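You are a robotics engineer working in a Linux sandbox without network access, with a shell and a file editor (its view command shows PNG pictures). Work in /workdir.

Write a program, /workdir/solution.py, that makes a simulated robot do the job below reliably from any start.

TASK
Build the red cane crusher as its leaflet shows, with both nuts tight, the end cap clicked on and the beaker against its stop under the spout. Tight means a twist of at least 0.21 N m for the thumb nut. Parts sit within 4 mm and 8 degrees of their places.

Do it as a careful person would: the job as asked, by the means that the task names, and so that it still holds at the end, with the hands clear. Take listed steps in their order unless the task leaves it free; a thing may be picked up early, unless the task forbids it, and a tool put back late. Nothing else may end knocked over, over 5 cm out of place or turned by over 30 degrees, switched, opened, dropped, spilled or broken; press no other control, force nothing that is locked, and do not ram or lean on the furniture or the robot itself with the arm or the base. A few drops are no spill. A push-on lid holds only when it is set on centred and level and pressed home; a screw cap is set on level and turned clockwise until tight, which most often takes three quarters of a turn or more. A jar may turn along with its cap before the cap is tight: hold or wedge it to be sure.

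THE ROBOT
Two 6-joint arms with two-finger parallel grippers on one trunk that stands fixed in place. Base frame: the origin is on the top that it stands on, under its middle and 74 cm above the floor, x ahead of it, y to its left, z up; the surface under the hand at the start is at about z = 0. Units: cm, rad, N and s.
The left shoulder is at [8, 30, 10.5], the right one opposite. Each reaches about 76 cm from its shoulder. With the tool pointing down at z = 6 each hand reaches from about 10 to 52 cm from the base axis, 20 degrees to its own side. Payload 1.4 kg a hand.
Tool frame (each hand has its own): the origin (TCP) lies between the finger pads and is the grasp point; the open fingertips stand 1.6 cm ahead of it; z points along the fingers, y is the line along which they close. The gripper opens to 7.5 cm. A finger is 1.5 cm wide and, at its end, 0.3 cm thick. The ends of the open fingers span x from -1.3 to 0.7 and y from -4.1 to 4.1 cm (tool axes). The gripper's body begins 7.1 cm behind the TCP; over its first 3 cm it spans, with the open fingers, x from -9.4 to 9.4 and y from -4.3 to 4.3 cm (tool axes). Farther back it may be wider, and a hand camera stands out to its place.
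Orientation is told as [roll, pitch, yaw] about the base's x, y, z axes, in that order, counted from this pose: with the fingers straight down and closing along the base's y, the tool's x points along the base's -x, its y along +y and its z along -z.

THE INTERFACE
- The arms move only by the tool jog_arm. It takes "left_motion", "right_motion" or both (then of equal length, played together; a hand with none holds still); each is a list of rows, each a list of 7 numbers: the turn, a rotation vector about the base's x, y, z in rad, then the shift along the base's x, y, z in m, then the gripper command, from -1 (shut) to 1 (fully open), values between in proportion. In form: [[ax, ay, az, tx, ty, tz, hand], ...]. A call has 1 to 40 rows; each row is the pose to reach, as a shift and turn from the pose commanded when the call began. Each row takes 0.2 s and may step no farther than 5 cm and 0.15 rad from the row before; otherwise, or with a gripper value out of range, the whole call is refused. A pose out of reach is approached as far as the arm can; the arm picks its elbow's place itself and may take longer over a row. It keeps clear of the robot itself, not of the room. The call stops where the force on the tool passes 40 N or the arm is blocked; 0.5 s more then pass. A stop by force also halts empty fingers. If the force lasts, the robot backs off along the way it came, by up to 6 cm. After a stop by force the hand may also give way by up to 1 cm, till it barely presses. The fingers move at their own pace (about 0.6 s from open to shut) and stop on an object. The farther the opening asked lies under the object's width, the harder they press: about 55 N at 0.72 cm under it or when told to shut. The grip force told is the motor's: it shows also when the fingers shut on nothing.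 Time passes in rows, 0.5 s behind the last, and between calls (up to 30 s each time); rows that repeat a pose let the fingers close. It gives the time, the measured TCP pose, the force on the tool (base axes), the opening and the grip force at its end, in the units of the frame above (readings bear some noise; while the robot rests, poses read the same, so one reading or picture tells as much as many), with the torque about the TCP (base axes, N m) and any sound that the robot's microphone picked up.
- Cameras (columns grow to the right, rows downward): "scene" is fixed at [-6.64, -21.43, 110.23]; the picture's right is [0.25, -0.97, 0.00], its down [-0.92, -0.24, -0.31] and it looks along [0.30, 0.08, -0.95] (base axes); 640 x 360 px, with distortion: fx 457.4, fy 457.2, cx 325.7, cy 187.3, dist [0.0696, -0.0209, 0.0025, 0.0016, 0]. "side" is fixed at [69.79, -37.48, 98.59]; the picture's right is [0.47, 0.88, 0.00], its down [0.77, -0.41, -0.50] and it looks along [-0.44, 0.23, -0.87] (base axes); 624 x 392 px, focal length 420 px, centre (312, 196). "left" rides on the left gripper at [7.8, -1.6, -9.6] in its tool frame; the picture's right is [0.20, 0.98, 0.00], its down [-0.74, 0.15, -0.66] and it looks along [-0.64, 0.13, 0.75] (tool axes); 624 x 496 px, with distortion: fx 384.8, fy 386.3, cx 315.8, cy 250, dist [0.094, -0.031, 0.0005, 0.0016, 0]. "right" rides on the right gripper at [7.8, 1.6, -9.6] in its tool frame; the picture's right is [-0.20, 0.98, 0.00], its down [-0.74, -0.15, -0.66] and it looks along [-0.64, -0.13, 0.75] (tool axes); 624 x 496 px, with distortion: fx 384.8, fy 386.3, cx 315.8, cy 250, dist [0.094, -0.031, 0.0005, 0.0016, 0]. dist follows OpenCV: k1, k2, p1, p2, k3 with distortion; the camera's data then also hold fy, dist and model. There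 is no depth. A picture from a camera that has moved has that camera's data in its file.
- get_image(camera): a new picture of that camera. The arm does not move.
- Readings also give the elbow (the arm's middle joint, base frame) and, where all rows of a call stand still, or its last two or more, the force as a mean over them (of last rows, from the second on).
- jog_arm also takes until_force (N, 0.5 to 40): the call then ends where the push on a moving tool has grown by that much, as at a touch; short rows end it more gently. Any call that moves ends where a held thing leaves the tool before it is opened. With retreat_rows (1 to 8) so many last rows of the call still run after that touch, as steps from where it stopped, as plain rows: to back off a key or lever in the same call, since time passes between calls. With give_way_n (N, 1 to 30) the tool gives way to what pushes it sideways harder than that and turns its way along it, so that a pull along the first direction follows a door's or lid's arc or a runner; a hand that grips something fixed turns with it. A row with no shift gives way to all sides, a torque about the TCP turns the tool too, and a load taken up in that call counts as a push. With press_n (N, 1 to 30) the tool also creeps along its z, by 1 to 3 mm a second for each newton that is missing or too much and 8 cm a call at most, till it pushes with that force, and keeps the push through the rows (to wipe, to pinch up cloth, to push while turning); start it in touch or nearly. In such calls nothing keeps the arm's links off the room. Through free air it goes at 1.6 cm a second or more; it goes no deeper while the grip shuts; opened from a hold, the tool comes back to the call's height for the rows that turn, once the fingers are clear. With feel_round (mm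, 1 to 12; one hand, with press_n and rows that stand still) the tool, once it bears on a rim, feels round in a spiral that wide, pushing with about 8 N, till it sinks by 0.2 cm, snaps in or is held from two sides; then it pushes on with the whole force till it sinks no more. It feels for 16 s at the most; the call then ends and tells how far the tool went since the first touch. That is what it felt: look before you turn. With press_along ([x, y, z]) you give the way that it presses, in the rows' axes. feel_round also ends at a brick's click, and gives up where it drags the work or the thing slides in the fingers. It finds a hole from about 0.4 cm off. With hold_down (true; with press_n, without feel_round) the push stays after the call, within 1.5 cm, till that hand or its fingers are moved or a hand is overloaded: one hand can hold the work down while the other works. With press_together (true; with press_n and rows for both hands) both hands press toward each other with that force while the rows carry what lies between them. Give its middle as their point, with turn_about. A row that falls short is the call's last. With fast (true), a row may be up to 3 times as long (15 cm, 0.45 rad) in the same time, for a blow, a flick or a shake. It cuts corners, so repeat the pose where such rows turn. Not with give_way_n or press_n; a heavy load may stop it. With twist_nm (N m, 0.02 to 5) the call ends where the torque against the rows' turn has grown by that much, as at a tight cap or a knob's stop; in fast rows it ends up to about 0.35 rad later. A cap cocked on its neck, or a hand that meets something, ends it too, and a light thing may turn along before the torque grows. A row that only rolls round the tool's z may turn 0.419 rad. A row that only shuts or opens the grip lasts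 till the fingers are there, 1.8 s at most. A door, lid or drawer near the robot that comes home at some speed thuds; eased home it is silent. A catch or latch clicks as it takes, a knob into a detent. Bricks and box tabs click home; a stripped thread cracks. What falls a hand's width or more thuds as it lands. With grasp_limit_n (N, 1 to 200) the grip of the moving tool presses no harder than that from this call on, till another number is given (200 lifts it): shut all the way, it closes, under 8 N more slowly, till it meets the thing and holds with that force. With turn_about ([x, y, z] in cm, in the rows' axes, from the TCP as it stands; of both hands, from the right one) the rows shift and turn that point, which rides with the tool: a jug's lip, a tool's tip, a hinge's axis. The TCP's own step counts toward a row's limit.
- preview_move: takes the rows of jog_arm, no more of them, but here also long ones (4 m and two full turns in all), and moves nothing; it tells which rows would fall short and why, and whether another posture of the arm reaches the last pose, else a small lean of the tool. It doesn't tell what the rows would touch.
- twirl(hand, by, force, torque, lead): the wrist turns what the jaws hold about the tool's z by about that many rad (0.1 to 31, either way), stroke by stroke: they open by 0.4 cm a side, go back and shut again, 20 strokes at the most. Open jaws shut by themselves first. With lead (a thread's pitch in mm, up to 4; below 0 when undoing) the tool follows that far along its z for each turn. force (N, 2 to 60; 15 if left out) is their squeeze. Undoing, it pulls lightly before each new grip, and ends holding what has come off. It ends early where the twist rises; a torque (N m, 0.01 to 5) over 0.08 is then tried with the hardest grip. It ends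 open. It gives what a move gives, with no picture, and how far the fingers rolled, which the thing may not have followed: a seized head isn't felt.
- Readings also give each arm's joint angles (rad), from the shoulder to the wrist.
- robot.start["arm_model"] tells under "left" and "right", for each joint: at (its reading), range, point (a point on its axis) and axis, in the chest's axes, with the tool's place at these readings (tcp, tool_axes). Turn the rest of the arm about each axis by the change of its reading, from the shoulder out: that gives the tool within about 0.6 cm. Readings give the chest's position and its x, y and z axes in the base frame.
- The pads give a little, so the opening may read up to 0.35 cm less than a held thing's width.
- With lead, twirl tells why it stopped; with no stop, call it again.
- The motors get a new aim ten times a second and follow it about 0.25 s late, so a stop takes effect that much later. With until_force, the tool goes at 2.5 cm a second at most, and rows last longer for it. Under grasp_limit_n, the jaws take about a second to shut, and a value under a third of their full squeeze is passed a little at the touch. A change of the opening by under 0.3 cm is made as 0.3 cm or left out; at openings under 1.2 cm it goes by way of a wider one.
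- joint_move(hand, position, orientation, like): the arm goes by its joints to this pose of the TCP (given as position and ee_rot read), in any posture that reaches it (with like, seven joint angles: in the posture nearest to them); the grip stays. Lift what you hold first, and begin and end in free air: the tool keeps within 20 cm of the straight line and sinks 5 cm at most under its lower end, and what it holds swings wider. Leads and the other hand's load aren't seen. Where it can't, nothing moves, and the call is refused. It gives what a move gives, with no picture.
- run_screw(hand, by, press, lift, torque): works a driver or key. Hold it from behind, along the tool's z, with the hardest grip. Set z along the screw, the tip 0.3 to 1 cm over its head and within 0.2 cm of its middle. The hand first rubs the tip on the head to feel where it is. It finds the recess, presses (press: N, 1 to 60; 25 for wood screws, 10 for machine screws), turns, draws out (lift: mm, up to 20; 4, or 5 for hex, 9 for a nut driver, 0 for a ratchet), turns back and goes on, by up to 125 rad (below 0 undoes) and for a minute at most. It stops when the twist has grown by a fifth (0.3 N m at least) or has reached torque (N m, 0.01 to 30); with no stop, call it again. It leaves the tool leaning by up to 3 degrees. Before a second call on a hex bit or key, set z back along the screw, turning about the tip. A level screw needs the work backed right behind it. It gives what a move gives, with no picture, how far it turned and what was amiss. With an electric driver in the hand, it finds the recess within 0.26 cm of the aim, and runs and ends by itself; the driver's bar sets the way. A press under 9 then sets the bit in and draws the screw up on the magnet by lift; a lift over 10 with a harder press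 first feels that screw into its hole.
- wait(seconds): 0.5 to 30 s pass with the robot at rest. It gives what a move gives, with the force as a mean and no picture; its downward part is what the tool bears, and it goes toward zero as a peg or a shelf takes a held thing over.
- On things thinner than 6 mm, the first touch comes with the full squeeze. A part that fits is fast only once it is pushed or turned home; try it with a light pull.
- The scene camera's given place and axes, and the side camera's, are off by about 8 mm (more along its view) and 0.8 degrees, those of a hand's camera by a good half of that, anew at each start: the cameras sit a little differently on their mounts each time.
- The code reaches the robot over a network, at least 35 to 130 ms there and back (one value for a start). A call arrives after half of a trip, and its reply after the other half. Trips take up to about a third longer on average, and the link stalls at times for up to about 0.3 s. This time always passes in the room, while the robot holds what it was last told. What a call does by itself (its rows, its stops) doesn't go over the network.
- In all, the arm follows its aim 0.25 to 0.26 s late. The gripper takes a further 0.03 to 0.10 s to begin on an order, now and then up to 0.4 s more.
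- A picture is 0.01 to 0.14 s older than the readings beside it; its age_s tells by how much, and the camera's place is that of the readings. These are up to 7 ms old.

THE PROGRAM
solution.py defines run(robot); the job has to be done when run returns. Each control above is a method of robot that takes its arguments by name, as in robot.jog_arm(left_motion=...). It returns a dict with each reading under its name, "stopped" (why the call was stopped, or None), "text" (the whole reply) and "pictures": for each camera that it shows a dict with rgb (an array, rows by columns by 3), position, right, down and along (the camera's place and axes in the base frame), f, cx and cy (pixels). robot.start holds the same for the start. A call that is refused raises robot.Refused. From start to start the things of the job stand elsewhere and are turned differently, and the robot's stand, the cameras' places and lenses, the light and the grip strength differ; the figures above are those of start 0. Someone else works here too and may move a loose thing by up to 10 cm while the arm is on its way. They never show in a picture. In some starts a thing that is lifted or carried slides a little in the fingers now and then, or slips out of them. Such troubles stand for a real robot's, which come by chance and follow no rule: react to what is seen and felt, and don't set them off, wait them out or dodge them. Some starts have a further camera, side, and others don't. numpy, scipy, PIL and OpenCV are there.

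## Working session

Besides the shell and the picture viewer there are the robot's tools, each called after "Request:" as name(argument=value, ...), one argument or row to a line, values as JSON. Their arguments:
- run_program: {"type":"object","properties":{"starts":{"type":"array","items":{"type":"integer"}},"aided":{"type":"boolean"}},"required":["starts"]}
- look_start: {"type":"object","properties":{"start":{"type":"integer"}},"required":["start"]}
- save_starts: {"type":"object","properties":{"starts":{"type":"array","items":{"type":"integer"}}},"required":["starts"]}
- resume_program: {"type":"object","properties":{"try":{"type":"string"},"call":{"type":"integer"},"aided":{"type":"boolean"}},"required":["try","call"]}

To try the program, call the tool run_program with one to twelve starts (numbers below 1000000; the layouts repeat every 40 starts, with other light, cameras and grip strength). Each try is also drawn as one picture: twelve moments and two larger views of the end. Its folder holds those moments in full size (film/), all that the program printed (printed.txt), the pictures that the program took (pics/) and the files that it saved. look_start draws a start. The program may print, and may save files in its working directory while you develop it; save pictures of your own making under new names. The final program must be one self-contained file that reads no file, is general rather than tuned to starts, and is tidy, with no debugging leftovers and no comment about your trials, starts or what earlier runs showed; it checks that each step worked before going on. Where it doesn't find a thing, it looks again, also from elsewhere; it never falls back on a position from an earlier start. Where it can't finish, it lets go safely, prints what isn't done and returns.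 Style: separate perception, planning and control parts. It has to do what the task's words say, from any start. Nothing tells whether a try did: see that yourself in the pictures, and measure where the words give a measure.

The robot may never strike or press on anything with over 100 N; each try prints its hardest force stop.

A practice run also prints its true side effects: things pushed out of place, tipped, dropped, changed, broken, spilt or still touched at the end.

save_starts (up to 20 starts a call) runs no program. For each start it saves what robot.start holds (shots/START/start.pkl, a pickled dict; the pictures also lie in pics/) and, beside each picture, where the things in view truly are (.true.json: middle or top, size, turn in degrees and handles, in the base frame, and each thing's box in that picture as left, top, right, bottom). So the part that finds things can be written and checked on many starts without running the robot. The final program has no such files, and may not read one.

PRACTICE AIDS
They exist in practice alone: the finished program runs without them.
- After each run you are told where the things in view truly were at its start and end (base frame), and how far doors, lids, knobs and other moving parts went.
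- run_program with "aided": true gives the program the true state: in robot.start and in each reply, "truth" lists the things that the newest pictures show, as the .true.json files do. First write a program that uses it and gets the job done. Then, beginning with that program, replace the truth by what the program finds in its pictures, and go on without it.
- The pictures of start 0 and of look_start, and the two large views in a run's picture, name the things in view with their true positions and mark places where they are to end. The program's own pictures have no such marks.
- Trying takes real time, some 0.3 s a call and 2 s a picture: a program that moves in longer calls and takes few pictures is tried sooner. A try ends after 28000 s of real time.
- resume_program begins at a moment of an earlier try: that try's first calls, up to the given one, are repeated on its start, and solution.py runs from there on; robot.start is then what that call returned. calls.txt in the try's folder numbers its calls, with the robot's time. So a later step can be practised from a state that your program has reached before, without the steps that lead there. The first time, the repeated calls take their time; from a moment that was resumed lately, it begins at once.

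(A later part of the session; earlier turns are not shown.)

Request:
run_program(
  starts=[52,67,44,58,62,68,69,71,72,76],
  aided=true,
)

```text
start 52: the program ran to its end; ended at 2315 s after 1112 calls; force stops 0; side effects: none; picture: runs/042_start52/film.png
truly, at the start (base frame, cm): crusher base middle [22.5, 28.5, 9.3], turned -93.0 degrees; juice beaker middle [20.4, 45.7, 3.6], turned 35.0 degrees; brass bush middle [12.4, 64.2, 2.1], turned -65.0 degrees; brass bush middle [14.1, 47.1, 2.1], turned 6.0 degrees; brass bush middle [14.3, 54.4, 2.1], turned 130.0 degrees; brass bush middle [32.8, 69.9, 2.1], turned 25.0 degrees; brass bush middle [21.7, 76.5, 0.9], turned 70.0 degrees; brass bush middle [18.3, 62.1, 2.1], turned -123.0 degrees; long roll middle [42.4, 41.5, 2.1], turned 13.0 degrees; short roll middle [23.8, 61.5, 6.9], turned -11.0 degrees; short roll middle [28.4, 47.4, 6.9], turned -27.0 degrees; spacer sleeve middle [27.5, -11.0, 5.4], turned -96.0 degrees; spacer sleeve middle [26.9, -16.7, 5.4], turned -96.0 degrees; top plate middle [35.5, -6.6, 2.6], turned -96.0 degrees; gear middle [37.9, 8.0, 1.9], turned -94.0 degrees; gear middle [21.7, -4.1, 2.2], turned -96.0 degrees
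truly, at the end (base frame, cm): crusher base middle [25.6, 26.6, 9.3], turned -85.0 degrees; juice beaker middle [20.0, 26.1, 4.2], turned 148.0 degrees; brass bush middle [30.6, 27.0, 16.9], turned 171.0 degrees; brass bush middle [30.5, 27.1, 9.1], turned -82.0 degrees; brass bush middle [27.5, 23.7, 9.1], turned 18.0 degrees; brass bush middle [27.5, 23.7, 16.9], turned -74.0 degrees; brass bush middle [26.9, 29.9, 16.9], turned 68.0 degrees; brass bush middle [26.9, 29.9, 9.1], turned 95.0 degrees; long roll middle [30.6, 27.0, 15.6], turned 58.0 degrees; short roll middle [26.9, 29.9, 14.1], turned -113.0 degrees; short roll middle [27.5, 23.7, 14.1], turned -81.0 degrees; spacer sleeve middle [28.1, 35.1, 12.1], turned -22.0 degrees; spacer sleeve middle [29.6, 18.7, 12.1], turned -20.0 degrees; top plate middle [28.8, 26.9, 16.7], turned -85.0 degrees; gear middle [30.6, 27.0, 18.8], turned -137.0 degrees; gear middle [27.6, 23.6, 18.8], turned -114.0 degrees
20 done  | 4 troubles, 289 pics, real 3467 cpu 219 sim 2315
MB 500

start 67: the program ran to its end; ended at 2001 s after 1040 calls; force stops 0; side effects: none; picture: runs/042_start67/film.png
truly, at the start (base frame, cm): crusher base middle [26.8, -17.6, 9.3], turned -168.0 degrees; juice beaker middle [30.7, 2.1, 3.6], turned 108.0 degrees; brass bush middle [27.4, 16.1, 2.1], turned 130.0 degrees; brass bush middle [18.5, 12.8, 2.1], turned 36.0 degrees; brass bush middle [18.7, 8.2, 2.1], turned 164.0 degrees; brass bush middle [17.5, 26.4, 2.1], turned 119.0 degrees; brass bush middle [35.7, 16.8, 2.1], turned -81.0 degrees; brass bush middle [16.7, 17.9, 2.1], turned 3.0 degrees; long roll middle [17.5, -9.0, 2.3], turned 179.0 degrees; short roll middle [34.4, 22.4, 6.9],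 turned -158.0 degrees; short roll middle [38.9, 0.1, 6.9], turned 19.0 degrees; spacer sleeve middle [33.5, -53.6, 5.4], turned -90.0 degrees; spacer sleeve middle [33.5, -59.4, 5.4], turned -90.0 degrees; top plate middle [41.0, -48.4, 2.6], turned -90.0 degrees; gear middle [27.1, -38.8, 2.2], turned -90.0 degrees; gear middle [27.0, -60.5, 2.2], turned 133.0 degrees
truly, at the end (base frame, cm): crusher base middle [26.8, -17.6, 9.3], turned -168.0 degrees; juice beaker middle [25.6, -12.1, 4.2], turned 94.0 degrees; brass bush middle [30.1, -18.6, 9.1], turned 105.0 degrees; brass bush middle [24.1, -19.8, 9.1], turned -3.0 degrees; brass bush middle [27.8, -22.4, 9.1], turned 120.0 degrees; brass bush middle [30.2, -18.6, 16.9], turned 49.0 degrees; brass bush middle [27.9, -22.4, 16.9], turned -119.0 degrees; brass bush middle [24.1, -19.8, 16.9], turned -66.0 degrees; long roll middle [27.8, -22.4, 15.6], turned -175.0 degrees; short roll middle [30.2, -18.6, 14.1], turned 167.0 degrees; short roll middle [24.1, -19.8, 14.1], turned 24.0 degrees; spacer sleeve middle [19.4, -22.5, 12.1], turned 30.0 degrees; spacer sleeve middle [35.5, -19.0, 12.1], turned -41.0 degrees; top plate middle [27.5, -20.8, 16.7], turned -168.0 degrees; gear middle [27.8, -22.4, 18.8], turned -107.0 degrees; gear middle [24.1, -19.9, 18.8], turned -128.0 degrees
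20 done  | 1 troubles, 267 pics, real 3263 cpu 183 sim 2001
MB 596

start 44: the program ran to its end; ended at 3761 s after 2041 calls; force stops 0; side effects: none; picture: runs/042_start44/film.png
truly, at the start (base frame, cm): crusher base middle [34.9, -4.9, 9.3], turned -92.0 degrees; juice beaker middle [26.0, 20.8, 3.6], turned 108.0 degrees; brass bush middle [34.3, 18.4, 2.1], turned -146.0 degrees; brass bush middle [23.6, 35.4, 2.1], turned 155.0 degrees; brass bush middle [34.2, 34.1, 2.1], turned 68.0 degrees; brass bush middle [20.6, 28.9, 2.1], turned -154.0 degrees; brass bush middle [33.7, 25.4, 2.1], turned -55.0 degrees; brass bush middle [17.6, 35.0, 2.1], turned 108.0 degrees; long roll middle [43.8, 31.4, 8.4], turned 7.0 degrees; short roll middle [41.8, 8.9, 2.1], turned 68.0 degrees; short roll middle [18.5, 12.8, 6.9], turned 26.0 degrees; spacer sleeve middle [32.0, -46.7, 5.4], turned -100.0 degrees; spacer sleeve middle [31.0, -52.4, 5.4], turned -100.0 degrees; top plate middle [40.3, -42.9, 2.6], turned -100.0 degrees; gear middle [30.3, -25.8, 1.9], turned 75.0 degrees; gear middle [26.7, -39.4, 2.2], turned -100.0 degrees
truly, at the end (base frame, cm): crusher base middle [34.9, -4.9, 9.3], turned -92.0 degrees; juice beaker middle [25.6, 21.1, 3.6], turned 107.0 degrees; brass bush middle [39.8, -5.2, 9.1], turned 135.0 degrees; brass bush middle [16.9, 7.0, 0.9], turned -11.0 degrees; brass bush middle [15.1, -5.2, 0.9], turned 164.0 degrees; brass bush middle [36.6, -1.9, 9.1], turned 86.0 degrees; brass bush middle [36.4, -8.1, 9.1], turned -35.0 degrees; brass bush middle [9.4, -19.0, 0.9], turned 104.0 degrees; long roll middle [39.8, -5.2, 15.6], turned -62.0 degrees; short roll middle [36.7, -1.9, 14.1], turned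 161.0 degrees; short roll middle [36.4, -8.1, 14.1], turned -5.0 degrees; top plate middle [38.2, -4.9, 17.5], turned -93.0 degrees; gear middle [30.3, -25.8, 1.9], turned 75.0 degrees; gear middle [26.7, -39.4, 2.2], turned -100.0 degrees; gear middle [22.9, -50.8, 2.2], turned -159.0 degrees; crusher crank middle [34.3, -35.6, 4.5], turned -100.0 degrees
9 the bush does not get to its seat NOT ALIGNED | 18 troubles, 588 pics, real 4404 cpu 630 sim 3761
MB 591

start 58: the program ran to its end; ended at 2847 s after 1341 calls; force stops 0; side effects: none; picture: runs/042_start58/film.png
truly, at the start (base frame, cm): crusher base middle [26.7, -15.6, 9.3], turned -25.0 degrees; juice beaker middle [28.4, 2.4, 3.6], turned 85.0 degrees; brass bush middle [34.2, 25.6, 2.1], turned 70.0 degrees; brass bush middle [19.2, 19.3, 2.1], turned 138.0 degrees; brass bush middle [17.9, 24.1, 2.1], turned 125.0 degrees; brass bush middle [34.9, 13.5, 2.1], turned -21.0 degrees; brass bush middle [44.5, -1.5, 1.1], turned 165.0 degrees; brass bush middle [21.1, 2.7, 2.1], turned -77.0 degrees; long roll middle [35.1, 6.5, 8.4], turned 9.0 degrees; short roll middle [54.1, 22.8, 2.4], turned -86.0 degrees; short roll middle [20.3, 11.3, 6.9], turned 78.0 degrees; spacer sleeve middle [31.7, -53.0, 5.4], turned -92.0 degrees; spacer sleeve middle [31.5, -58.8, 5.4], turned -92.0 degrees; top plate middle [39.3, -48.1, 2.6], turned -92.0 degrees; gear middle [39.3, -33.0, 1.9], turned -4.0 degrees; gear middle [25.6, -53.1, 2.2], turned -138.0 degrees
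truly, at the end (base frame, cm): crusher base middle [26.7, -15.6, 9.3], turned -25.0 degrees; juice beaker middle [24.3, -20.7, 4.2], turned -170.0 degrees; brass bush middle [24.6, -12.8, 16.9], turned 50.0 degrees; brass bush middle [24.6, -12.8, 9.1], turned 111.0 degrees; brass bush middle [28.8, -11.3, 16.9], turned 93.0 degrees; brass bush middle [30.1, -15.5, 9.1], turned -30.0 degrees; brass bush middle [30.1, -15.5, 16.9], turned -138.0 degrees; brass bush middle [28.8, -11.3, 9.1], turned -72.0 degrees; long roll middle [28.8, -11.3, 15.6], turned -13.0 degrees; short roll middle [24.6, -12.8, 14.1], turned -70.0 degrees; short roll middle [30.1, -15.5, 14.1], turned 34.0 degrees; spacer sleeve middle [20.6, -9.2, 12.1], turned -21.0 degrees; spacer sleeve middle [35.5, -16.2, 12.1], turned 107.0 degrees; top plate middle [28.1, -12.7, 16.7], turned -25.0 degrees; gear middle [28.9, -11.4, 18.8], turned -28.0 degrees; gear middle [30.1, -15.6, 18.8], turned -45.0 degrees
20 done  | 5 troubles, 395 pics, real 4346 cpu 267 sim 2846
MB 596

start 62: the program ran to its end; ended at 2699 s after 1223 calls; force stops 0; side effects: none; picture: runs/042_start62/film.png
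truly, at the start (base frame, cm): crusher base middle [25.9, 28.5, 9.3], turned 82.0 degrees; juice beaker middle [23.4, 50.6, 3.6], turned -3.0 degrees; brass bush middle [17.6, 48.3, 2.1], turned 168.0 degrees; brass bush middle [21.1, 59.0, 2.1], turned 21.0 degrees; brass bush middle [8.3, 64.2, 0.9], turned -157.0 degrees; brass bush middle [29.1, 53.9, 2.1], turned 179.0 degrees; brass bush middle [22.0, 66.1, 2.1], turned 27.0 degrees; brass bush middle [21.6, 73.0, 2.1], turned -50.0 degrees; long roll middle [34.7, 58.9, 8.6], turned -95.0 degrees; short roll middle [31.5, 66.5, 6.9], turned -38.0 degrees; short roll middle [15.6, 57.6, 6.9], turned 98.0 degrees; spacer sleeve middle [28.5, -7.7, 5.4], turned -90.0 degrees; spacer sleeve middle [28.5, -13.5, 5.4], turned -90.0 degrees; top plate middle [36.0, -2.5, 2.6], turned -90.0 degrees; gear middle [22.0, 7.0, 2.2], turned -90.0 degrees; gear middle [22.0, -1.5, 2.2], turned -90.0 degrees
truly, at the end (base frame, cm): crusher base middle [25.9, 28.5, 9.3], turned 82.0 degrees; juice beaker middle [31.4, 27.6, 4.2], turned 115.0 degrees; brass bush middle [21.0, 29.2, 9.1], turned 176.0 degrees; brass bush middle [23.8, 25.7, 9.1], turned -29.0 degrees; brass bush middle [23.8, 25.6, 16.9], turned -165.0 degrees; brass bush middle [24.8, 31.9, 9.1], turned 72.0 degrees; brass bush middle [21.0, 29.3, 16.9], turned -25.0 degrees; brass bush middle [24.9, 31.8, 16.9], turned -115.0 degrees; long roll middle [21.0, 29.3, 15.6], turned -136.0 degrees; short roll middle [24.8, 31.8, 14.1], turned -78.0 degrees; short roll middle [23.8, 25.7, 14.1], turned 113.0 degrees; spacer sleeve middle [23.9, 37.1, 12.1], turned -44.0 degrees; spacer sleeve middle [21.5, 20.9, 12.1], turned -99.0 degrees; top plate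 middle [22.7, 29.0, 16.7], turned 82.0 degrees; gear middle [21.0, 29.4, 18.8], turned -71.0 degrees; gear middle [24.8, 31.8, 18.8], turned -28.0 degrees
20 done  | 12 troubles, 337 pics, real 3867 cpu 228 sim 2699
MB 573

start 68: the program ran to its end; ended at 2198 s after 1052 calls; force stops 0; side effects: none; picture: runs/042_start68/film.png
truly, at the start (base frame, cm): crusher base middle [27.1, 2.4, 9.3], turned 83.0 degrees; juice beaker middle [26.7, 21.7, 3.6], turned -9.0 degrees; brass bush middle [17.1, 36.8, 2.1], turned -98.0 degrees; brass bush middle [17.6, 45.6, 2.1], turned 156.0 degrees; brass bush middle [27.3, 31.6, 2.1], turned -102.0 degrees; brass bush middle [29.3, 47.2, 2.1], turned -148.0 degrees; brass bush middle [35.1, 51.6, 0.9], turned -37.0 degrees; brass bush middle [16.3, 31.7, 2.1], turned 49.0 degrees; long roll middle [42.1, 45.8, 8.4], turned 103.0 degrees; short roll middle [30.2, 38.0, 6.9], turned -178.0 degrees; short roll middle [34.9, 20.3, 6.9], turned 107.0 degrees; spacer sleeve middle [32.0, -32.2, 5.4], turned -86.0 degrees; spacer sleeve middle [32.5, -38.0, 5.4], turned -86.0 degrees; top plate middle [39.1, -26.5, 2.6], turned -86.0 degrees; gear middle [24.9, -19.3, 2.2], turned 16.0 degrees; gear middle [25.1, -26.5, 2.2], turned -86.0 degrees
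truly, at the end (base frame, cm): crusher base middle [27.1, 2.4, 9.3], turned 83.0 degrees; juice beaker middle [32.8, 1.6, 4.2], turned -53.0 degrees; brass bush middle [25.2, -0.5, 9.1], turned -116.0 degrees; brass bush middle [22.3, 3.0, 9.1], turned -125.0 degrees; brass bush middle [26.0, 5.5, 16.9], turned 174.0 degrees; brass bush middle [25.2, -0.5, 16.9], turned -39.0 degrees; brass bush middle [26.0, 5.6, 9.1], turned -171.0 degrees; long roll middle [22.3, 3.0, 15.6], turned 157.0 degrees; short roll middle [25.1, -0.6, 14.1], turned 119.0 degrees; short roll middle [26.0, 5.6, 14.1], turned 70.0 degrees; spacer sleeve middle [22.9, -5.3, 12.1], turned 2.0 degrees; spacer sleeve middle [25.0, 11.0, 12.1], turned -108.0 degrees; top plate middle [24.0, 2.7, 16.7], turned 82.0 degrees; gear middle [22.3, 3.0, 18.8], turned -6.0 degrees; gear middle [26.0, 5.6, 18.8], turned 2.0 degrees; gear middle [25.2, -0.6, 18.8], turned 38.0 degrees
20 done  | 3 troubles, 272 pics, real 3381 cpu 216 sim 2198
MB 610

start 69: the program ran to its end; ended at 2199 s after 1034 calls; force stops 0; side effects: none; picture: runs/042_start69/film.png
truly, at the start (base frame, cm): crusher base middle [26.1, -8.0, 9.3], turned -30.0 degrees; juice beaker middle [24.0, 11.8, 3.6], turned 135.0 degrees; brass bush middle [32.4, 13.9, 2.1], turned -103.0 degrees; brass bush middle [45.9, 32.1, 1.1], turned 97.0 degrees; brass bush middle [17.1, 24.2, 2.1], turned -54.0 degrees; brass bush middle [44.2, 16.2, 2.1], turned -13.0 degrees; brass bush middle [36.3, 8.5, 0.9], turned -93.0 degrees; brass bush middle [28.3, 25.7, 2.1], turned -121.0 degrees; long roll middle [24.0, 34.0, 8.4], turned 141.0 degrees; short roll middle [36.3, 37.3, 6.9], turned 172.0 degrees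; short roll middle [35.7, 28.1, 6.9], turned -22.0 degrees; spacer sleeve middle [33.6, -44.6, 5.4], turned -90.0 degrees; spacer sleeve middle [33.6, -50.4, 5.4], turned -90.0 degrees; top plate middle [41.1, -39.5, 2.6], turned -90.0 degrees; gear middle [23.5, -27.7, 2.2], turned 0.0 degrees; gear middle [27.1, -38.4, 2.2], turned -90.0 degrees
truly, at the end (base frame, cm): crusher base middle [26.1, -8.0, 9.3], turned -30.0 degrees; juice beaker middle [23.3, -12.9, 4.2], turned -150.0 degrees; brass bush middle [29.6, -8.3, 9.1], turned -76.0 degrees; brass bush middle [24.2, -5.1, 16.9], turned 82.0 degrees; brass bush middle [28.5, -3.9, 16.9], turned -133.0 degrees; brass bush middle [24.2, -5.1, 9.1], turned -54.0 degrees; brass bush middle [28.6, -3.9, 9.1], turned -57.0 degrees; brass bush middle [29.5, -8.3, 16.9], turned -107.0 degrees; long roll middle [28.5, -3.9, 15.6], turned 50.0 degrees; short roll middle [24.2, -5.1, 14.1], turned 91.0 degrees; short roll middle [29.5, -8.2, 14.1], turned -83.0 degrees; spacer sleeve middle [20.7, -1.1, 12.1], turned -53.0 degrees; spacer sleeve middle [34.8, -9.4, 12.1], turned -24.0 degrees; top plate middle [27.7, -5.3, 16.7], turned -30.0 degrees; gear middle [28.5, -3.9, 18.8], turned -16.0 degrees; gear middle [29.5, -8.3, 18.8], turned 55.0 degrees
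20 done  | 0 troubles, 277 pics, real 3496 cpu 222 sim 2199
MB 587

start 71: the program ran to its end; ended at 2849 s after 1357 calls; force stops 0; side effects: none; picture: runs/042_start71/film.png
truly, at the start (base frame, cm): crusher base middle [23.0, -6.2, 9.3], turned 17.0 degrees; juice beaker middle [24.4, 13.0, 3.6], turned 177.0 degrees; brass bush middle [16.0, 29.3, 1.1], turned 95.0 degrees; brass bush middle [24.4, 35.3, 2.1], turned -58.0 degrees; brass bush middle [24.0, 28.3, 2.1], turned -165.0 degrees; brass bush middle [31.9, 11.3, 2.1], turned 152.0 degrees; brass bush middle [15.7, 14.5, 1.2], turned 91.0 degrees; brass bush middle [28.1, 19.0, 2.1], turned 26.0 degrees; long roll middle [16.2, 9.4, 7.2], turned 175.0 degrees; short roll middle [31.3, 26.7, 6.9], turned 49.0 degrees; short roll middle [35.1, 45.8, 2.1], turned -179.0 degrees; spacer sleeve middle [33.6, -43.1, 5.4], turned -93.0 degrees; spacer sleeve middle [33.3, -48.9, 5.4], turned -93.0 degrees; top plate middle [41.4, -38.3, 2.6], turned -93.0 degrees; gear middle [28.9, -24.1, 2.2], turned 7.0 degrees; gear middle [18.6, -48.2, 2.2], turned -109.0 degrees
truly, at the end (base frame, cm): crusher base middle [23.0, -6.2, 9.3], turned 17.0 degrees; juice beaker middle [24.7, -11.5, 4.2], turned -79.0 degrees; brass bush middle [19.7, -5.5, 16.9], turned 152.0 degrees; brass bush middle [21.8, -1.5, 16.9], turned 167.0 degrees; brass bush middle [19.7, -5.5, 9.1], turned 55.0 degrees; brass bush middle [21.7, -1.4, 9.1], turned 107.0 degrees; brass bush middle [25.6, -3.8, 16.9], turned -74.0 degrees; brass bush middle [25.5, -3.8, 9.1], turned -58.0 degrees; long roll middle [21.8, -1.5, 15.6], turned 164.0 degrees; short roll middle [25.5, -3.8, 14.1], turned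 18.0 degrees; short roll middle [19.7, -5.5, 14.1], turned -119.0 degrees; spacer sleeve middle [14.3, -5.5, 12.1], turned -31.0 degrees; spacer sleeve middle [30.0, -0.6, 12.1], turned -7.0 degrees; top plate middle [22.1, -3.1, 16.7], turned 17.0 degrees; gear middle [21.8, -1.5, 18.8], turned -7.0 degrees; gear middle [25.5, -3.9, 18.8], turned -72.0 degrees
20 done  | 10 troubles, 400 pics, real 4272 cpu 302 sim 2849
MB 557

start 72: the program ran to its end; ended at 2501 s after 1190 calls; force stops 0; side effects: none; picture: runs/042_start72/film.png
truly, at the start (base frame, cm): crusher base middle [23.5, 11.4, 9.3], turned 172.0 degrees; juice beaker middle [28.6, 32.9, 3.6], turned 27.0 degrees; brass bush middle [17.3, 54.7, 2.1], turned 88.0 degrees; brass bush middle [17.6, 32.0, 2.1], turned -33.0 degrees; brass bush middle [19.8, 37.2, 2.1], turned -124.0 degrees; brass bush middle [18.6, 42.6, 2.1], turned -39.0 degrees; brass bush middle [38.0, 55.2, 2.1], turned -6.0 degrees; brass bush middle [23.2, 51.8, 2.1], turned 49.0 degrees; long roll middle [50.9, 44.1, 2.1], turned 104.0 degrees; short roll middle [29.1, 49.6, 6.9], turned -88.0 degrees; short roll middle [35.1, 43.4, 6.9], turned 173.0 degrees; spacer sleeve middle [33.2, -22.7, 5.4], turned -94.0 degrees; spacer sleeve middle [32.8, -28.5, 5.4], turned -94.0 degrees; top plate middle [41.1, -18.0, 2.6], turned -94.0 degrees; gear middle [29.2, -9.3, 2.2], turned -6.0 degrees; gear middle [27.2, -16.0, 2.2], turned -94.0 degrees
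truly, at the end (base frame, cm): crusher base middle [23.5, 11.4, 9.3], turned 172.0 degrees; juice beaker middle [24.3, 16.9, 4.2], turned -25.0 degrees; brass bush middle [22.9, 6.6, 16.9], turned -61.0 degrees; brass bush middle [22.9, 6.6, 9.1], turned -45.0 degrees; brass bush middle [26.4, 9.4, 16.9], turned 5.0 degrees; long roll middle [22.8, 6.6, 15.6], turned 100.0 degrees; short roll middle [26.3, 9.4, 14.1], turned -164.0 degrees; short roll middle [20.2, 10.3, 14.1], turned 83.0 degrees; spacer sleeve middle [15.0, 9.4, 12.1], turned 24.0 degrees; top plate middle [23.1, 8.2, 16.7], turned 172.0 degrees; gear middle [22.8, 6.6, 18.8], turned -17.0 degrees; gear middle [20.2, 10.2, 18.8], turned -80.0 degrees; gear middle [26.4, 9.4, 18.8], turned -132.0 degrees; crusher crank middle [18.3, 7.2, 22.9], turned 173.0 degrees; thumb nut middle [31.2, 7.1, 17.8], turned -45.0 degrees; thumb nut middle [15.0, 9.3, 17.8], turned -59.0 degrees
20 done  | 4 troubles, 332 pics, real 3900 cpu 235 sim 2501
MB 563

start 76: the program ran to its end; ended at 2446 s after 1162 calls; force stops 0; side effects: none; picture: runs/042_start76/film.png
truly, at the start (base frame, cm): crusher base middle [28.5, 12.6, 9.3], turned -5.0 degrees; juice beaker middle [33.2, 35.4, 3.6], turned -110.0 degrees; brass bush middle [18.0, 61.3, 0.9], turned 21.0 degrees; brass bush middle [30.1, 56.1, 2.1], turned -85.0 degrees; brass bush middle [28.7, 44.7, 2.1], turned -150.0 degrees; brass bush middle [25.0, 56.8, 2.1], turned -3.0 degrees; brass bush middle [35.3, 29.7, 2.1], turned -87.0 degrees; brass bush middle [35.0, 55.0, 2.1], turned 91.0 degrees; long roll middle [34.5, 44.9, 8.4], turned 164.0 degrees; short roll middle [54.6, 50.4, 2.4], turned -89.0 degrees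; short roll middle [17.2, 38.9, 6.9], turned -112.0 degrees; spacer sleeve middle [33.5, -22.7, 5.4], turned -90.0 degrees; spacer sleeve middle [33.5, -28.5, 5.4], turned -90.0 degrees; top plate middle [41.0, -17.5, 2.6], turned -90.0 degrees; gear middle [18.7, -2.7, 1.9], turned 87.0 degrees; gear middle [25.4, -14.0, 2.2], turned 96.0 degrees
truly, at the end (base frame, cm): crusher base middle [28.5, 12.6, 9.3], turned -5.0 degrees; juice beaker middle [28.1, 6.9, 4.2], turned -23.0 degrees; brass bush middle [25.6, 14.3, 16.9], turned 34.0 degrees; brass bush middle [29.0, 17.3, 16.9], turned 178.0 degrees; brass bush middle [31.8, 13.8, 9.1], turned -55.0 degrees; brass bush middle [31.8, 13.7, 16.9], turned -52.0 degrees; brass bush middle [29.0, 17.3, 9.1], turned -140.0 degrees; brass bush middle [25.6, 14.4, 9.1], turned 19.0 degrees; long roll middle [29.0, 17.3, 15.6], turned 126.0 degrees; short roll middle [25.6, 14.4, 14.1], turned 24.0 degrees; short roll middle [31.8, 13.8, 14.1], turned 114.0 degrees; spacer sleeve middle [20.6, 16.4, 12.1], turned 6.0 degrees; spacer sleeve middle [36.9, 15.0, 12.1], turned -94.0 degrees; top plate middle [28.8, 15.7, 16.7], turned -5.0 degrees; gear middle [31.8, 13.8, 18.8], turned 26.0 degrees; gear middle [29.0, 17.3, 18.8], turned 160.0 degrees
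20 done  | 2 troubles, 317 pics, real 3783 cpu 270 sim 2446
MB 561
```

```bash
cd /workdir; ./keep.sh 042; ./tr.sh 042 150; grep -h PROBE runs/042_start44/log.txt runs/042_start58/log.txt | tr '\n' ';'
```

```text
-- 042_start44
 1 5: short roll is not where it was; 2 8: right hand cannot bring part there as it holds it; 2 9: bush does not get to its seat; 1 9: bush is not whe

-- 042_start52
 1 11: left arm stopped on its way (stopped in row 19 (left hand): held thing left tool; commanded pose is now measured one); 1 15: left arm stopped o

-- 042_start58
 1 8: fingers did not get top plate; 1 11: bush is not where it was; 1 15: gear does not sit well; 2 18: end cap does not go in;

-- 042_start62
 1 1: injected; 1 3: injected; 1 8: injected; 1 8: fingers did not get top plate; 1 9: injected; 1 11: bush is not where it was; 1 12: injected; 1 13:

-- 042_start67
 1 8: top plate does not sit well;

-- 042_start68
 1 8: right arm stopped on its way (stopped in row 4 (right hand): held thing left tool; commanded pose is now measured one); 1 17: no place to set cr

-- 042_start69

-- 042_start71
 1 1: left arm stopped on its way (stopped in row 7 (left hand): held thing left tool; commanded pose is now measured one); 1 1: bush is not where it 

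-- 042_start72
 1 1: bush is not where it was; 1 3: long roll has fallen from its seat; 1 9: bush has slipped from fingers; 1 18: end cap does not snap on;

-- 042_start76
 1 2: bush is not where it was; 1 16: gear does not sit well;

PROBE neg 0 bush False 0;PROBE pos 0 bush True 1;PROBE neg 1 bush False 0;PROBE pos 1 bush True 1;PROBE neg 2 bush False 0;PROBE pos 2 bush True 1;PROBE neg 3 long roll False 0;PROBE pos 3 long roll True 1;PROBE neg 4 short roll False 0;PROBE pos 4 short roll True 1;PROBE neg 5 short roll False 0;PROBE pos 5 short roll True 1;PROBE neg 6 sleeve False 0;PROBE pos 6 sleeve True 1;PROBE neg 7 sleeve False 0;PROBE pos 7 sleeve True 1;PROBE neg 8 top plate False 0;PROBE pos 8 top plate False 1;PROBE neg 9 bush False 0;PROBE neg 0 bush False 0;PROBE neg 1 bush False 0;PROBE neg 2 bush False 0;PROBE neg 3 long roll False 0;PROBE neg 4 short roll False 0;PROBE neg 5 short roll False 0;PROBE neg 6 sleeve False 0;PROBE neg 7 sleeve False 0;PROBE neg 8 top plate False 0;PROBE neg 9 bush False 0;PROBE neg 10 bush False 0;PROBE neg 11 bush False 0;PROBE neg 12 thumb nut False 0;PROBE neg 13 thumb nut False 0;PROBE neg 14 gear False 0;PROBE neg 15 gear False 0;PROBE neg 16 gear False 0;PROBE neg 17 crank False 0;PROBE neg 18 end cap False 0;PROBE neg 19 beaker False 0;
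```

```bash
cd /workdir; grep -n "checkpoint" runs/042_start44/log.txt | tr '\n' ';'; cat lg.sh
```

```text
34:== checkpoint 115 b t=255 cpu=96;36:== checkpoint 115 s00 t=255 cpu=97;67:== checkpoint 152 s01 t=343 cpu=102;98:== checkpoint 190 s02 t=434 cpu=107;133:== checkpoint 230 s03 t=515 cpu=111;164:== checkpoint 267 s04 t=592 cpu=117;196:== checkpoint 305 s05 t=659 cpu=123;251:== checkpoint 454 s06 t=1022 cpu=168;288:== checkpoint 499 s07 t=1126 cpu=175;325:== checkpoint 546 s08 t=1219 cpu=181;399:== checkpoint 641 s09 t=1429 cpu=204;1092:== checkpoint 2039 end t=3752 cpu=630;#!/bin/bash
# lg.sh RUN FROM TO : log between the LEG lines of two seats, compact
awk -v a="LEG $2 " -v b="LEG $3 " 'index($0,a)==1{p=1} index($0,b)==1{p=0} p' /workdir/runs/$1/log.txt | grep -v -E "${4:-^XXX}" | sed -e 's/  */ /g;s/\[ /[/g;s/ \]/]/g' | cut -c1-${5:-170}
```

```bash
cd /workdir; sed -n 325,520p runs/042_start44/log.txt | grep -v "^  v0\|^miss\|^real" | sed -e 's/  */ /g;s/\[ /[/g;s/ \]/]/g' | cut -c1-150
```

```text
== checkpoint 546 s08 t=1219 cpu=181
measure r 0.53/742 r 0.46/799 r 0.47/771 bias [-0.2 0.18 -0.09 0.08 0.03 0.05] [-0.22 -1.19 -0.3 -0.23 0. -0.19] [-0.01 0.44 0.07 0.02 -0.06 -0.08]
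VERIFY top plate 0.01 603.78 [-0.01 -0. 1.3] [-1.7 -0.18] 0.08
PROBE neg 8 top plate False 0
LEG 8 top plate right [39.31 -43.39 2.59] -37.5 (0, 0, 0.4) False None 6.74
sighted top plate [-0.19 0.13 0.02] 1.01
sighted top plate [0.07 0.14 0.06] 1.0
at grasp [-0.13 -0.03 -0.01]
closed top plate -0.02 55.9
hold 0.96 [0.41 -0.74 -0.33 0.04 0. 0.03] 1
TROUBLE the right hand cannot bring the part there as it holds it
measure l 0.68/1109 l 0.69/1025 bias [-0.13 0.01 -0.01 -0.03 -0.09 -0.04] [0.11 -0. 0. 0.04 -0.09 0.13]
hold 0.88 [-0.04 0.29 0.26 0.01 -0. -0.01] 1
TROUBLE the right hand cannot bring the part there as it holds it
measure l 0.67/1147 l 0.61/765 bias [-0.08 -0.09 0.01 0.02 -0.03 0.04] [-0.05 -0.05 -0.08 -0.04 -0.01 -0.07]
hold 0.88 [0.1 -0.02 0.06 0. 0. 0.] 1
put [-0.16 0.48 0.54]
inspect [16. 4.65 1.2] 3 3 top plate 1010.47 1.3
ok top plate [16.07 5.85 0.4] 1010 1.3 0
LEG 8 top plate right [16.07 5.85 0.4] 45.0 (-3, 0, 0.4) False None 10.62
sighted top plate [-0.06 -0.14 0.12] 1.03
sighted top plate [-0.01 -0.04 0.03] 1.0
at grasp [0.01 -0.03 -0.02]
closed top plate -0.08 53.1
hold 0.97 [-0.02 -0.12 -0.01 -0.02 -0.01 -0.04] 1
side view 0.75 108
hold 0.98 [0.04 -0.14 -0.08 -0. 0. 0.01] 1
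measure r 0.00/0 l 0.69/479 held r 0.99/197 held l 0.94/241 bias [0.06 0.07 -0.02 -0.01 0.07 0.02] [0.13 0.01 -0.17 -0.07 -0.11 0.]
off [-0.12 0.13 7.97] tilt [-0.16 -0.01] yaw -0.16
to go [7.94 7.99]
peck 6.4 5.66 [0.18 0.11 0.] [3.1, 1.6, 0.5] 5.92
slide 3.86 3.81 [0.09 0.07 0.] [2.9, 1.6, -0.1]
slide 3.8 3.81 [0.09 0.07 0.] [2.6, 2.1, -0.3]
hold 0.86 [-0.03 -0.02 0.02 0.01 0. -0.] 1
measure r 0.67/35 l 0.67/397 held r 0.94/181 held l 0.87/245 bias [-0.18 0.25 0.04 0.08 0.13 0.06] [0.14 0.54 -0.04 -0.04 -0.09 0.16]
off [-0.12 0.17 3.8] tilt [-0.37 0.33] yaw 0.21
to go [3.75 3.85]
peck 3.3 2.55 [0.08 0.1 0.] [3.5, 2.0, 0.2] 5.92
slide 2.8 2.71 [0.04 0.05 0.] [-0.2, -0.6, -2.8]
hold 0.83 [0.08 -0.03 -0.01 0. -0. 0.] 1
measure r 0.76/65 l 0.68/342 held r 0.91/183 held l 0.85/240 bias [-0.21 0.15 0.04 0.05 0.12 0.01] [0.08 0.54 -0.07 -0.04 -0.09 0.09]
off [-0.07 0.03 2.66] tilt [0.01 -0.08] yaw -0.06
to go [2.66 2.65]
peck 2.3 1.51 [0.05 0.09 0.] [2.6, 1.3, 0.1] 5.92
hold 0.74 [0.11 -0.06 -0.1 0. 0. 0.] 1
measure r 0.66/115 l 0.64/274 held r 0.89/148 held l 0.84/234 bias [-0.15 0.1 0.12 0.01 0.11 -0.04] [0.03 0.46 -0.13 -0.02 -0.11 -0.02]
off [-0.09 0.01 1.48] tilt [-0.01 0.3] yaw -0.02
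to go [1.48 1.48]
slide -0.25 0.49 [-0.09 0.24 0.] [-0.5, -3.5, 9.6]
measure l 0.65/568 r 0.54/179 bias [0.33 0.41 -0.09 -0.03 -0.17 -0.49] [0.09 -0.04 -0.06 0. 0.2 -0.09]
VERIFY top plate 0.82 345.86 [-0.09 -0. 0.12] [-0.04 2.02] -0.11
measure r 0.49/844 r 0.60/493 r 0.62/806 bias [0.22 0.31 -0.18 0.1 -0.15 -0.15] [-0.19 -0.13 -0.57 -0.09 0.07 0.02] [-0.09 -0.14 -0.17 -0.04 0.07 -0.0
VERIFY top plate 0.85 536.88 [-0.08 0.02 0.82] [0.44 1.66] -0.22
measure l 0.00/0 r 0.73/820 bias [0. 0. 0. 0. 0. 0.] [0.06 0.08 -0.18 0.09 -0.04 -0.12]
VERIFY top plate 0.82 236.25 [-0.05 0.05 0.79] [-0.11 2.02] -0.45
measure r 0.71/1056 r 0.75/755 bias [0.09 -0.57 -0.17 0.08 -0.05 -0.24] [-0.21 -0.78 -0.1 -0.16 0.01 -0.12]
measure r 0.61/834 r 0.50/547 r 0.57/331 bias [-0.07 -0.06 0.03 -0.01 0.05 -0.08] [0.09 0.54 0.21 0.1 -0.17 0.19] [-0.03 0.09 -0.25 0.06 -0.07 -0.05]
VERIFY top plate 0.63 562.17 [-0.07 0.06 1.05] [-1.9 0.41] -0.25
probe trouble the top plate does not sit well
PROBE pos 8 top plate False 1
== checkpoint 641 s09 t=1429 cpu=204
measure r 0.63/485 r 0.71/863 r 0.70/737 bias [-0.07 -0.12 -0.08 -0.01 -0.09 0.1] [-0.03 -0.06 -0.09 0.05 0.05 -0.09] [0.07 0.05 0.18 -0.04 0.08 -0.01
VERIFY bush 0.19 121.35 [0.07 -0.03 1.14] [-0.11 0.1] -0.04
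PROBE neg 9 bush False 0
LEG 9 bush left [23.02 35.36 2.04] 0.0 [0. 0. 0.85] False None 25.63
sighted bush [-0.04 -0.06 0.18] 0.84
sighted bush [-0.02 0.05 0.04] 0.77
at grasp [-0.1 0.06 -0.09]
closed bush -0.19 56.3
hold 0.78 [0.15 0.38 -0. 0.03 -0. 0.08] 1
put [-0.11 -0. 0.]
LEG 9 bush left [16. 4.7 0.9] -0.0 [0. 0. 0.85] False None 25.62
sighted bush [0.04 0.08 0.03] 0.78
sighted bush [-0.02 -0.06 0.02] 0.71
at grasp [0.1 0.06 -0.13]
closed bush -0.22 56.1
hold 0.79 [0.38 0.22 0. 0.05 -0. 0.05] 1
put [-0.12 -0.05 0.03]
LEG 9 bush left [16. 4.7 0.9] -0.0 [0. 0. 0.85] False None 25.62
sighted bush [-0.21 -0.11 0.05] 0.75
sighted bush [0.01 -0.03 -0.02] 0.74
at grasp [0.04 0.1 -0.18]
closed bush -0.35 55.7
hold 0.76 [-0.01 0.03 0. 0.05 0. 0.01] 1
put [-0.15 -0.06 -0.03]
LEG 9 bush left [16. 4.7 0.9] -0.0 [0. 0. 0.85] False None 25.62
sighted bush [-0.23 -0.09 0.05] 0.78
sighted bush [0.05 0.02 0.01] 0.73
at grasp [0.06 -0. -0.13]
closed bush -0.19 55.9
hold 0.79 [0.02 0.15 -0. 0.03 -0. 0.04] 1
put [-0.09 -0.04 0.03]
LEG 9 bush left [16. 4.7 0.9] -0.0 [0. 0. 0.85] False None 25.62
sighted bush [-0.21 -0.05 0.05] 0.74
sighted bush [0.05 -0.01 0.01] 0.73
at grasp [0.07 0.04 -0.1]
closed bush -0.19 56.4
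hold 0.8 [0.12 -0.04 0. 0.05 -0. 0.05] 1
put [-0.16 -0.08 -0.01]
LEG 9 bush left [16. 4.7 0.9] -0.0 [0. 0. 0.85] False None 25.62
sighted bush [-0.11 -0.07 0.06] 0.77
sighted bush [-0.1 -0.07 -0.02] 0.7
at grasp [-0. -0.04 -0.15]
closed bush -0.35 55.8
hold 0.8 [-0. -0.03 0. 0.02 0. 0.02] 1
put [-0.06 -0.09 -0.]
LEG 9 bush left [16. 4.7 0.9] -0.0 [0. 0. 0.85] False None 25.62
sighted bush [0.01 -0.12 0.03] 0.77
sighted bush [-0.16 -0.04 0.01] 0.72
at grasp [-0.03 -0.01 -0.12]
closed bush -0.19 56.2
hold 0.78 [0.11 0.04 0. 0.01 -0. 0.08] 1
put [-0.09 -0.03 0.]
TROUBLE the bush does not get to its seat
measure r 0.56/818 r 0.60/1006 bias [-0.06 0.27 -0.03 -0.03 -0.03 0.02] [-0.01 -0.28 -0.17 -0.02 -0.03 -0.17]
LEG 9 bush left [16. 4.7 0.9] -0.0 [0. 0. 0.85] False None 25.63
sighted bush [-0.1 -0.07 0.02] 0.84
sighted bush [-0.09 -0.02 -0.01] 0.89
at grasp [0.04 0.06 -0.14]
closed bush -0.32 55.8
hold 0.83 [0.13 -0.25 0. 0.02 0. 0.05] 1
put [-0.06 0. -0.02]
LEG 9 bush left [16. 4.71 0.9] -0.0 [0. 0. 0.85] False None 25.63
sighted bush [0.07 0.07 0.01] 0.87
sighted bush [-0.03 -0.01 0.01] 0.89
at grasp [0.2 0.07 -0.13]
closed bush -0.16 56.2
hold 0.85 [0.11 0.23 0. -0.01 0. 0.02] 1
put [0.02 -0.07 -0.02]
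LEG 9 bush left [16. 4.71 0.9] -0.0 [0. 0. 0.85] False None 25.63
sighted bush [0.13 -0.08 0.01] 0.85
sighted bush [0.02 -0.06 0.02] 0.88
at grasp [0.13 0.12 -0.12]
closed bush -0.32 56.4
hold 0.83 [0.07 -0.36 0. -0.03 -0. 0.04] 1
put [-0.01 -0.04 0.01]
LEG 9 bush left [16. 4.71 0.9] -0.0 [0. 0. 0.85] False None 25.63
sighted bush [0.07 -0.03 0.02] 0.85
sighted bush [0.01 0. 0.] 0.87
at grasp [0.09 -0.04 -0.14]
closed bush -0.16 56.3
hold 0.85 [0.17 -0.17 0. -0.02 0. 0.03] 1
put [0.01 -0.11 -0.01]
LEG 9 bush left [16. 4.71 0.9] -0.0 [0. 0. 0.85] False None 25.63
sighted bush [-0.05 -0.1 0.02] 0.85
sighted bush [0.09 -0.03 -0.] 0.87
at grasp [0.1 0.01 -0.14]
closed bush -0.32 56.0
hold 0.84 [-0.37 -0.05 -0. -0.03 0.01 0.03] 1
put [-0.11 -0.05 -0.02]
LEG 9 bush left [16. 4.71 0.9] -0.0 [0. 0. 0.85] False None 25.63
sighted bush [-0.04 0.1 0.01] 0.85
sighted bush [-0.08 -0.04 0.01] 0.88
at grasp [0.07 0.04 -0.15]
closed bush -0.19 56.1
hold 0.8 [0.5 0.29 0. -0. 0. 0.05] 1
put [-0.1 -0.09 -0.03]
LEG 9 bush left [16. 4.71 0.9] -0.0 [0. 0. 0.85] False None 25.63
sighted bush [-0.03 0.07 0.02] 0.88
sighted bush [-0.06 -0.09 0.01] 0.88
at grasp [0.09 0.02 -0.13]
closed bush -0.22 56.2
hold 0.82 [0.2 0.02 0. 0.05 -0. 0.05] 1
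put [-0.1 -0.07 -0.02]
TROUBLE the bush does not get to its seat
measure r 0.66/924 r 0.71/627 bias [0.01 -0.29 0.16 -0.11 -0.01 -0.39] [0.2 -0.13 0.07 -0.09 -0.12 -0.04]
LEG 9 bush left [16.97 35. 2.04] -0.0 [0. 0. 0.85] False None 25.69
sighted bush [0.03 0.03 0.18] 0.92
sighted bush [-0. 0.03 0.08] 0.78
at grasp [0.07 -0.08 -0.13]
closed bush -0.21 56.3
hold 0.75 [0.22 0.37 -0. 0.03 0. 0.05] 1
TRUE UP left [0.02 -0.1 -0. 0.15 -0.02 0.13]
put [-0.12 -0.09 -0.11]
LEG 9 bush right [14. -7.26 0.9] -0.0 [0. 0. 0.85] False None 25.62
sighted bush [-1. 0.54 0.] 0.07
```

```bash
cd /workdir; sed -n 251,399p runs/042_start44/log.txt | grep -E "^  v|VERIFY|LEG" | tr '\n' ';' | sed -e 's/  */ /g' | cut -c1-1500; ls runs/042_start44 | grep -E "v0(8|9)" | tr '\n' ' '; cat dev/pics.py; python3 - <<'EOF'
import pickle
m=pickle.load(open('/workdir/runs/042_start44/meta.pkl','rb'))
for x in m:
    if 540<x['n']<660:
        t=[(a['name'][:6],a.get('middle'),a.get('tilt') or a.get('tipped')) for a in (x['truth'] or []) if a['name'] in('top plate','spacer sleeve')]
        print(x['n'],x['cam'],t)
print(m[150]['truth'][0])
EOF
```

```text
 v034;VERIFY sleeve 0.01 323.06 [-0.05 0.18 1.63] [-0.23 -0.08] 0.06;LEG 6 sleeve right [ 29.95 -52.9 5.35] -60.0 (0, 0, 6.6) False None 5.46; v035; v036;VERIFY sleeve 0.78 93.88 [-0.05 0.05 -0.03] [0.07 0.25] 67.35; v037;VERIFY sleeve 0.88 270.25 [-0.04 0.02 0.03] [-0.06 0.15] 0.36; v038;VERIFY sleeve 0.83 103.04 [-0.01 -0.05 0.06] [-0.25 -0.25] 0.41; v039;VERIFY sleeve -0.04 236.76 [-0.11 -0.11 0.96] [-0.27 0.6 ] -0.0;LEG 7 sleeve right [ 31. -47.19 5.35] 30.0 (0, 0, 4.2) False None 2.08; v040; v041;VERIFY sleeve 0.84 155.68 [ 0.02 0.03 -0.04] [-0.03 0.16] 130.5; v042;VERIFY sleeve 0.95 279.34 [ 0.05 -0.02 0.02] [-0.2 0.3] -0.02; v043;VERIFY sleeve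 0.99 115.84 [ 0.09 -0.05 0.08] [0.22 0.12] -0.02; v044;VERIFY top plate 0.01 603.78 [-0.01 -0. 1.3 ] [-1.7 -0.18] 0.08;LEG 8 top plate right [ 39.31 -43.39 2.59] -37.5 (0, 0, 0.4) False None 6.74; v045; v046;LEG 8 top plate right [16.07 5.85 0.4 ] 45.0 (-3, 0, 0.4) False None 10.62; v047; v048; v049; v050; v051;VERIFY top plate 0.82 345.86 [-0.09 -0. 0.12] [-0.04 2.02] -0.11; v052;VERIFY top plate 0.85 536.88 [-0.08 0.02 0.82] [0.44 1.66] -0.22; v053;VERIFY top plate 0.82 236.25 [-0.05 0.05 0.79] [-0.11 2.02] -0.45; v054; v055;VERIFY top plate 0.63 562.17 [-0.07 0.06 1.05] [-1.9 0.41] -0.25;
# pics.py RUN n1 n2 ... [-s scale] [-c cols] [-z x0 y0 x1 y1]: pictures of a run by call number
import sys,glob,pickle,os,cv2,numpy as np
sys.path.insert(0,'/workdir/tmp')
from mont import mont
a=sys.argv[1:];run=a.pop(0);sc=.5;cols=4;z=None;ns=[]
while a:
    x=a.pop(0)
    if x=='-s': sc=float(a.pop(0))
    elif x=='-c': cols=int(a.pop(0))
    elif x=='-z': z=[int(a.pop(0)) for _ in range(4)]
    else: ns.append(int(x))
meta=pickle.load(open(f'/workdir/runs/{run}/meta.pkl','rb'))
d=f'/workdir/runs/{run}/keep';d=d if os.path.isdir(d) else d[:-4]+'pics'
files=[f for f in sorted(glob.glob(d+'/*.png'),key=lambda f:int(os.path.basename(f).split('_')[0])) if not os.path.basename(f).startswith('000')]
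files=files[len(files)-len(meta):]
ims=[]
for n in ns:
    k=min(range(len(meta)),key=lambda i:abs(meta[i]['n']-n));im=np.ascontiguousarray(cv2.imread(files[k])[::-1,::-1])
    if z: im=np.ascontiguousarray(im[z[1]:z[3],z[0]:z[2]])
    im=(255*(im/255.)**.8).astype(np.uint8);cv2.putText(im,str(meta[k]['n']),(5,25),0,.8,(0,255,255),2);ims.append(im)
mont(ims,cols,'/workdir/tmp/a.png',sc)
544 right [('spacer', None, None), ('spacer', None, None), ('top pl', None, None)]
545 left [('spacer', None, None), ('spacer', None, None), ('top pl', None, None)]
546 right [('spacer', None, None), ('spacer', None, None), ('top pl', None, None)]
549 right [('spacer', None, None), ('spacer', None, None), ('top pl', None, None)]
551 right [('spacer', None, None), ('spacer', None, None), ('top pl', None, None)]
553 right [('spacer', None, None), ('spacer', None, None), ('top pl', None, None)]
555 right [('spacer', None, None), ('spacer', None, None), ('top pl', None, None)]
557 right [('spacer', None, None), ('spacer', None, None), ('top pl', None, None)]
561 right [('spacer', None, None), ('spacer', None, None), ('top pl', None, 1)]
565 left [('spacer', None, None), ('spacer', None, None), ('top pl', None, 83)]
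567 left [('spacer', None, None), ('spacer', None, None), ('top pl', None, 83)]
568 right [('spacer', None, None), ('spacer', None, None), ('top pl', None, 83)]
570 left [('spacer', None, None), ('spacer', None, None), ('top pl', None, 83)]
572 left [('spacer', None, None), ('spacer', None, None), ('top pl', None, 83)]
573 right [('spacer', None, None), ('spacer', None, None), ('top pl', None, 83)]
584 left [('spacer', None, None), ('spacer', None, None), ('top pl', None, None)]
586 left [('spacer', None, None), ('spacer', None, None), ('top pl', None, None)]
588 left [('spacer', None, None), ('spacer', None, None), ('top pl', None, None)]
592 right [('spacer', None, None), ('spacer', None, None), ('top pl', None, None)]
594 right [('spacer', None, None), ('spacer', None, None), ('top pl', None, None)]
598 right [('spacer', None, None), ('spacer', None, None), ('top pl', None, None)]
603 right [('spacer', None, None), ('spacer', None, None), ('top pl', None, None)]
604 left [('spacer', None, None), ('spacer', None, None), ('top pl', None, None)]
608 right [('spacer', None, None), ('spacer', None, None), ('top pl', None, None)]
609 left [('spacer', None, None), ('spacer', None, None), ('top pl', None, None)]
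612 right [('spacer', None, None), ('spacer', None, None), ('top pl', None, 1)]
613 left [('spacer', None, None), ('spacer', None, None), ('top pl', None, 1)]
615 right [('spacer', None, None), ('spacer', None, None), ('top pl', None, None)]
616 left [('spacer', None, None), ('spacer', None, None), ('top pl', None, None)]
621 left [('spacer', None, None), ('spacer', None, None), ('top pl', None, 1)]
622 right [('spacer', None, None), ('spacer', None, None), ('top pl', None, 1)]
625 right [('spacer', None, None), ('spacer', None, None), ('top pl', None, 1)]
627 right [('spacer', None, None), ('spacer', None, None), ('top pl', None, 1)]
629 right [('spacer', None, None), ('spacer', None, None), ('top pl', None, 1)]
630 left [('spacer', None, None), ('spacer', None, None), ('top pl', None, 1)]
631 right [('spacer', None, None), ('spacer', None, None), ('top pl', None, 1)]
633 right [('spacer', None, None), ('spacer', None, None), ('top pl', None, 1)]
635 right [('spacer', None, None), ('spacer', None, None), ('top pl', None, 1)]
637 right [('spacer', None, None), ('spacer', None, None), ('top pl', None, 1)]
639 right [('spacer', None, None), ('spacer', None, None), ('top pl', None, 1)]
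641 right [('spacer', None, None), ('spacer', None, None), ('top pl', None, 1)]
643 right [('spacer', None, None), ('spacer', None, None), ('top pl', None, 1)]
645 right [('spacer', None, None), ('spacer', None, None), ('top pl', None, 1)]
647 right [('spacer', None, None), ('spacer', None, None), ('top pl', None, 1)]
649 left [('spacer', None, None), ('spacer', None, None), ('top pl', None, 1)]
651 left [('spacer', None, None), ('spacer', None, None), ('top pl', None, 1)]
655 left [('spacer', None, None), ('spacer', None, None), ('top pl', None, 1)]
{'name': 'crusher base', 'centre': [34.9, -4.9, 9.3], 'size': [23.0, 18.0, 18.6], 'yaw': -92.0, 'tilt': 0, 'foot_top_z': [0.0, 18.6]}
```

```bash
cd /workdir; python3 dev/pics.py 042_start44 621 622 625 627 629 630 -s 0.8 -c 3; python3 - <<'EOF'
import pickle
m=pickle.load(open('/workdir/runs/042_start44/meta.pkl','rb'))
for x in m:
    if x['n'] in(616,621,625,641):
        print(x['n'],[(a['name'][:6],a['centre'],a['tilt']) for a in (x['truth'] or []) if a['name'] in('top plate','spacer sleeve','long roll','short roll')])
EOF
```

```text
616 [('long r', [39.8, -5.2, 15.6], 0), ('short ', [36.7, -1.9, 14.1], 0), ('short ', [36.4, -8.1, 14.1], 0), ('spacer', [37.8, -13.2, 12.2], 0), ('spacer', [38.5, 3.2, 12.2], 0), ('top pl', [38.2, -4.9, 18.2], 0)]
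621 [('long r', [39.8, -5.2, 15.6], 0), ('short ', [36.7, -1.9, 14.1], 0), ('short ', [36.4, -8.1, 14.1], 0), ('spacer', [37.8, -13.2, 12.2], 0), ('spacer', [38.5, 3.2, 12.2], 0), ('top pl', [38.2, -4.9, 17.5], 1)]
625 [('long r', [39.8, -5.2, 15.6], 0), ('short ', [36.7, -1.9, 14.1], 0), ('short ', [36.4, -8.1, 14.1], 0), ('spacer', [37.8, -13.2, 12.2], 0), ('spacer', [38.5, 3.2, 12.2], 0), ('top pl', [38.2, -4.9, 17.5], 1)]
641 [('long r', [39.8, -5.2, 15.6], 0), ('short ', [36.7, -1.9, 14.1], 0), ('short ', [36.4, -8.1, 14.1], 0), ('spacer', [37.8, -13.2, 12.2], 0), ('spacer', [38.5, 3.2, 12.2], 0), ('top pl', [38.2, -4.9, 17.5], 1)]
```

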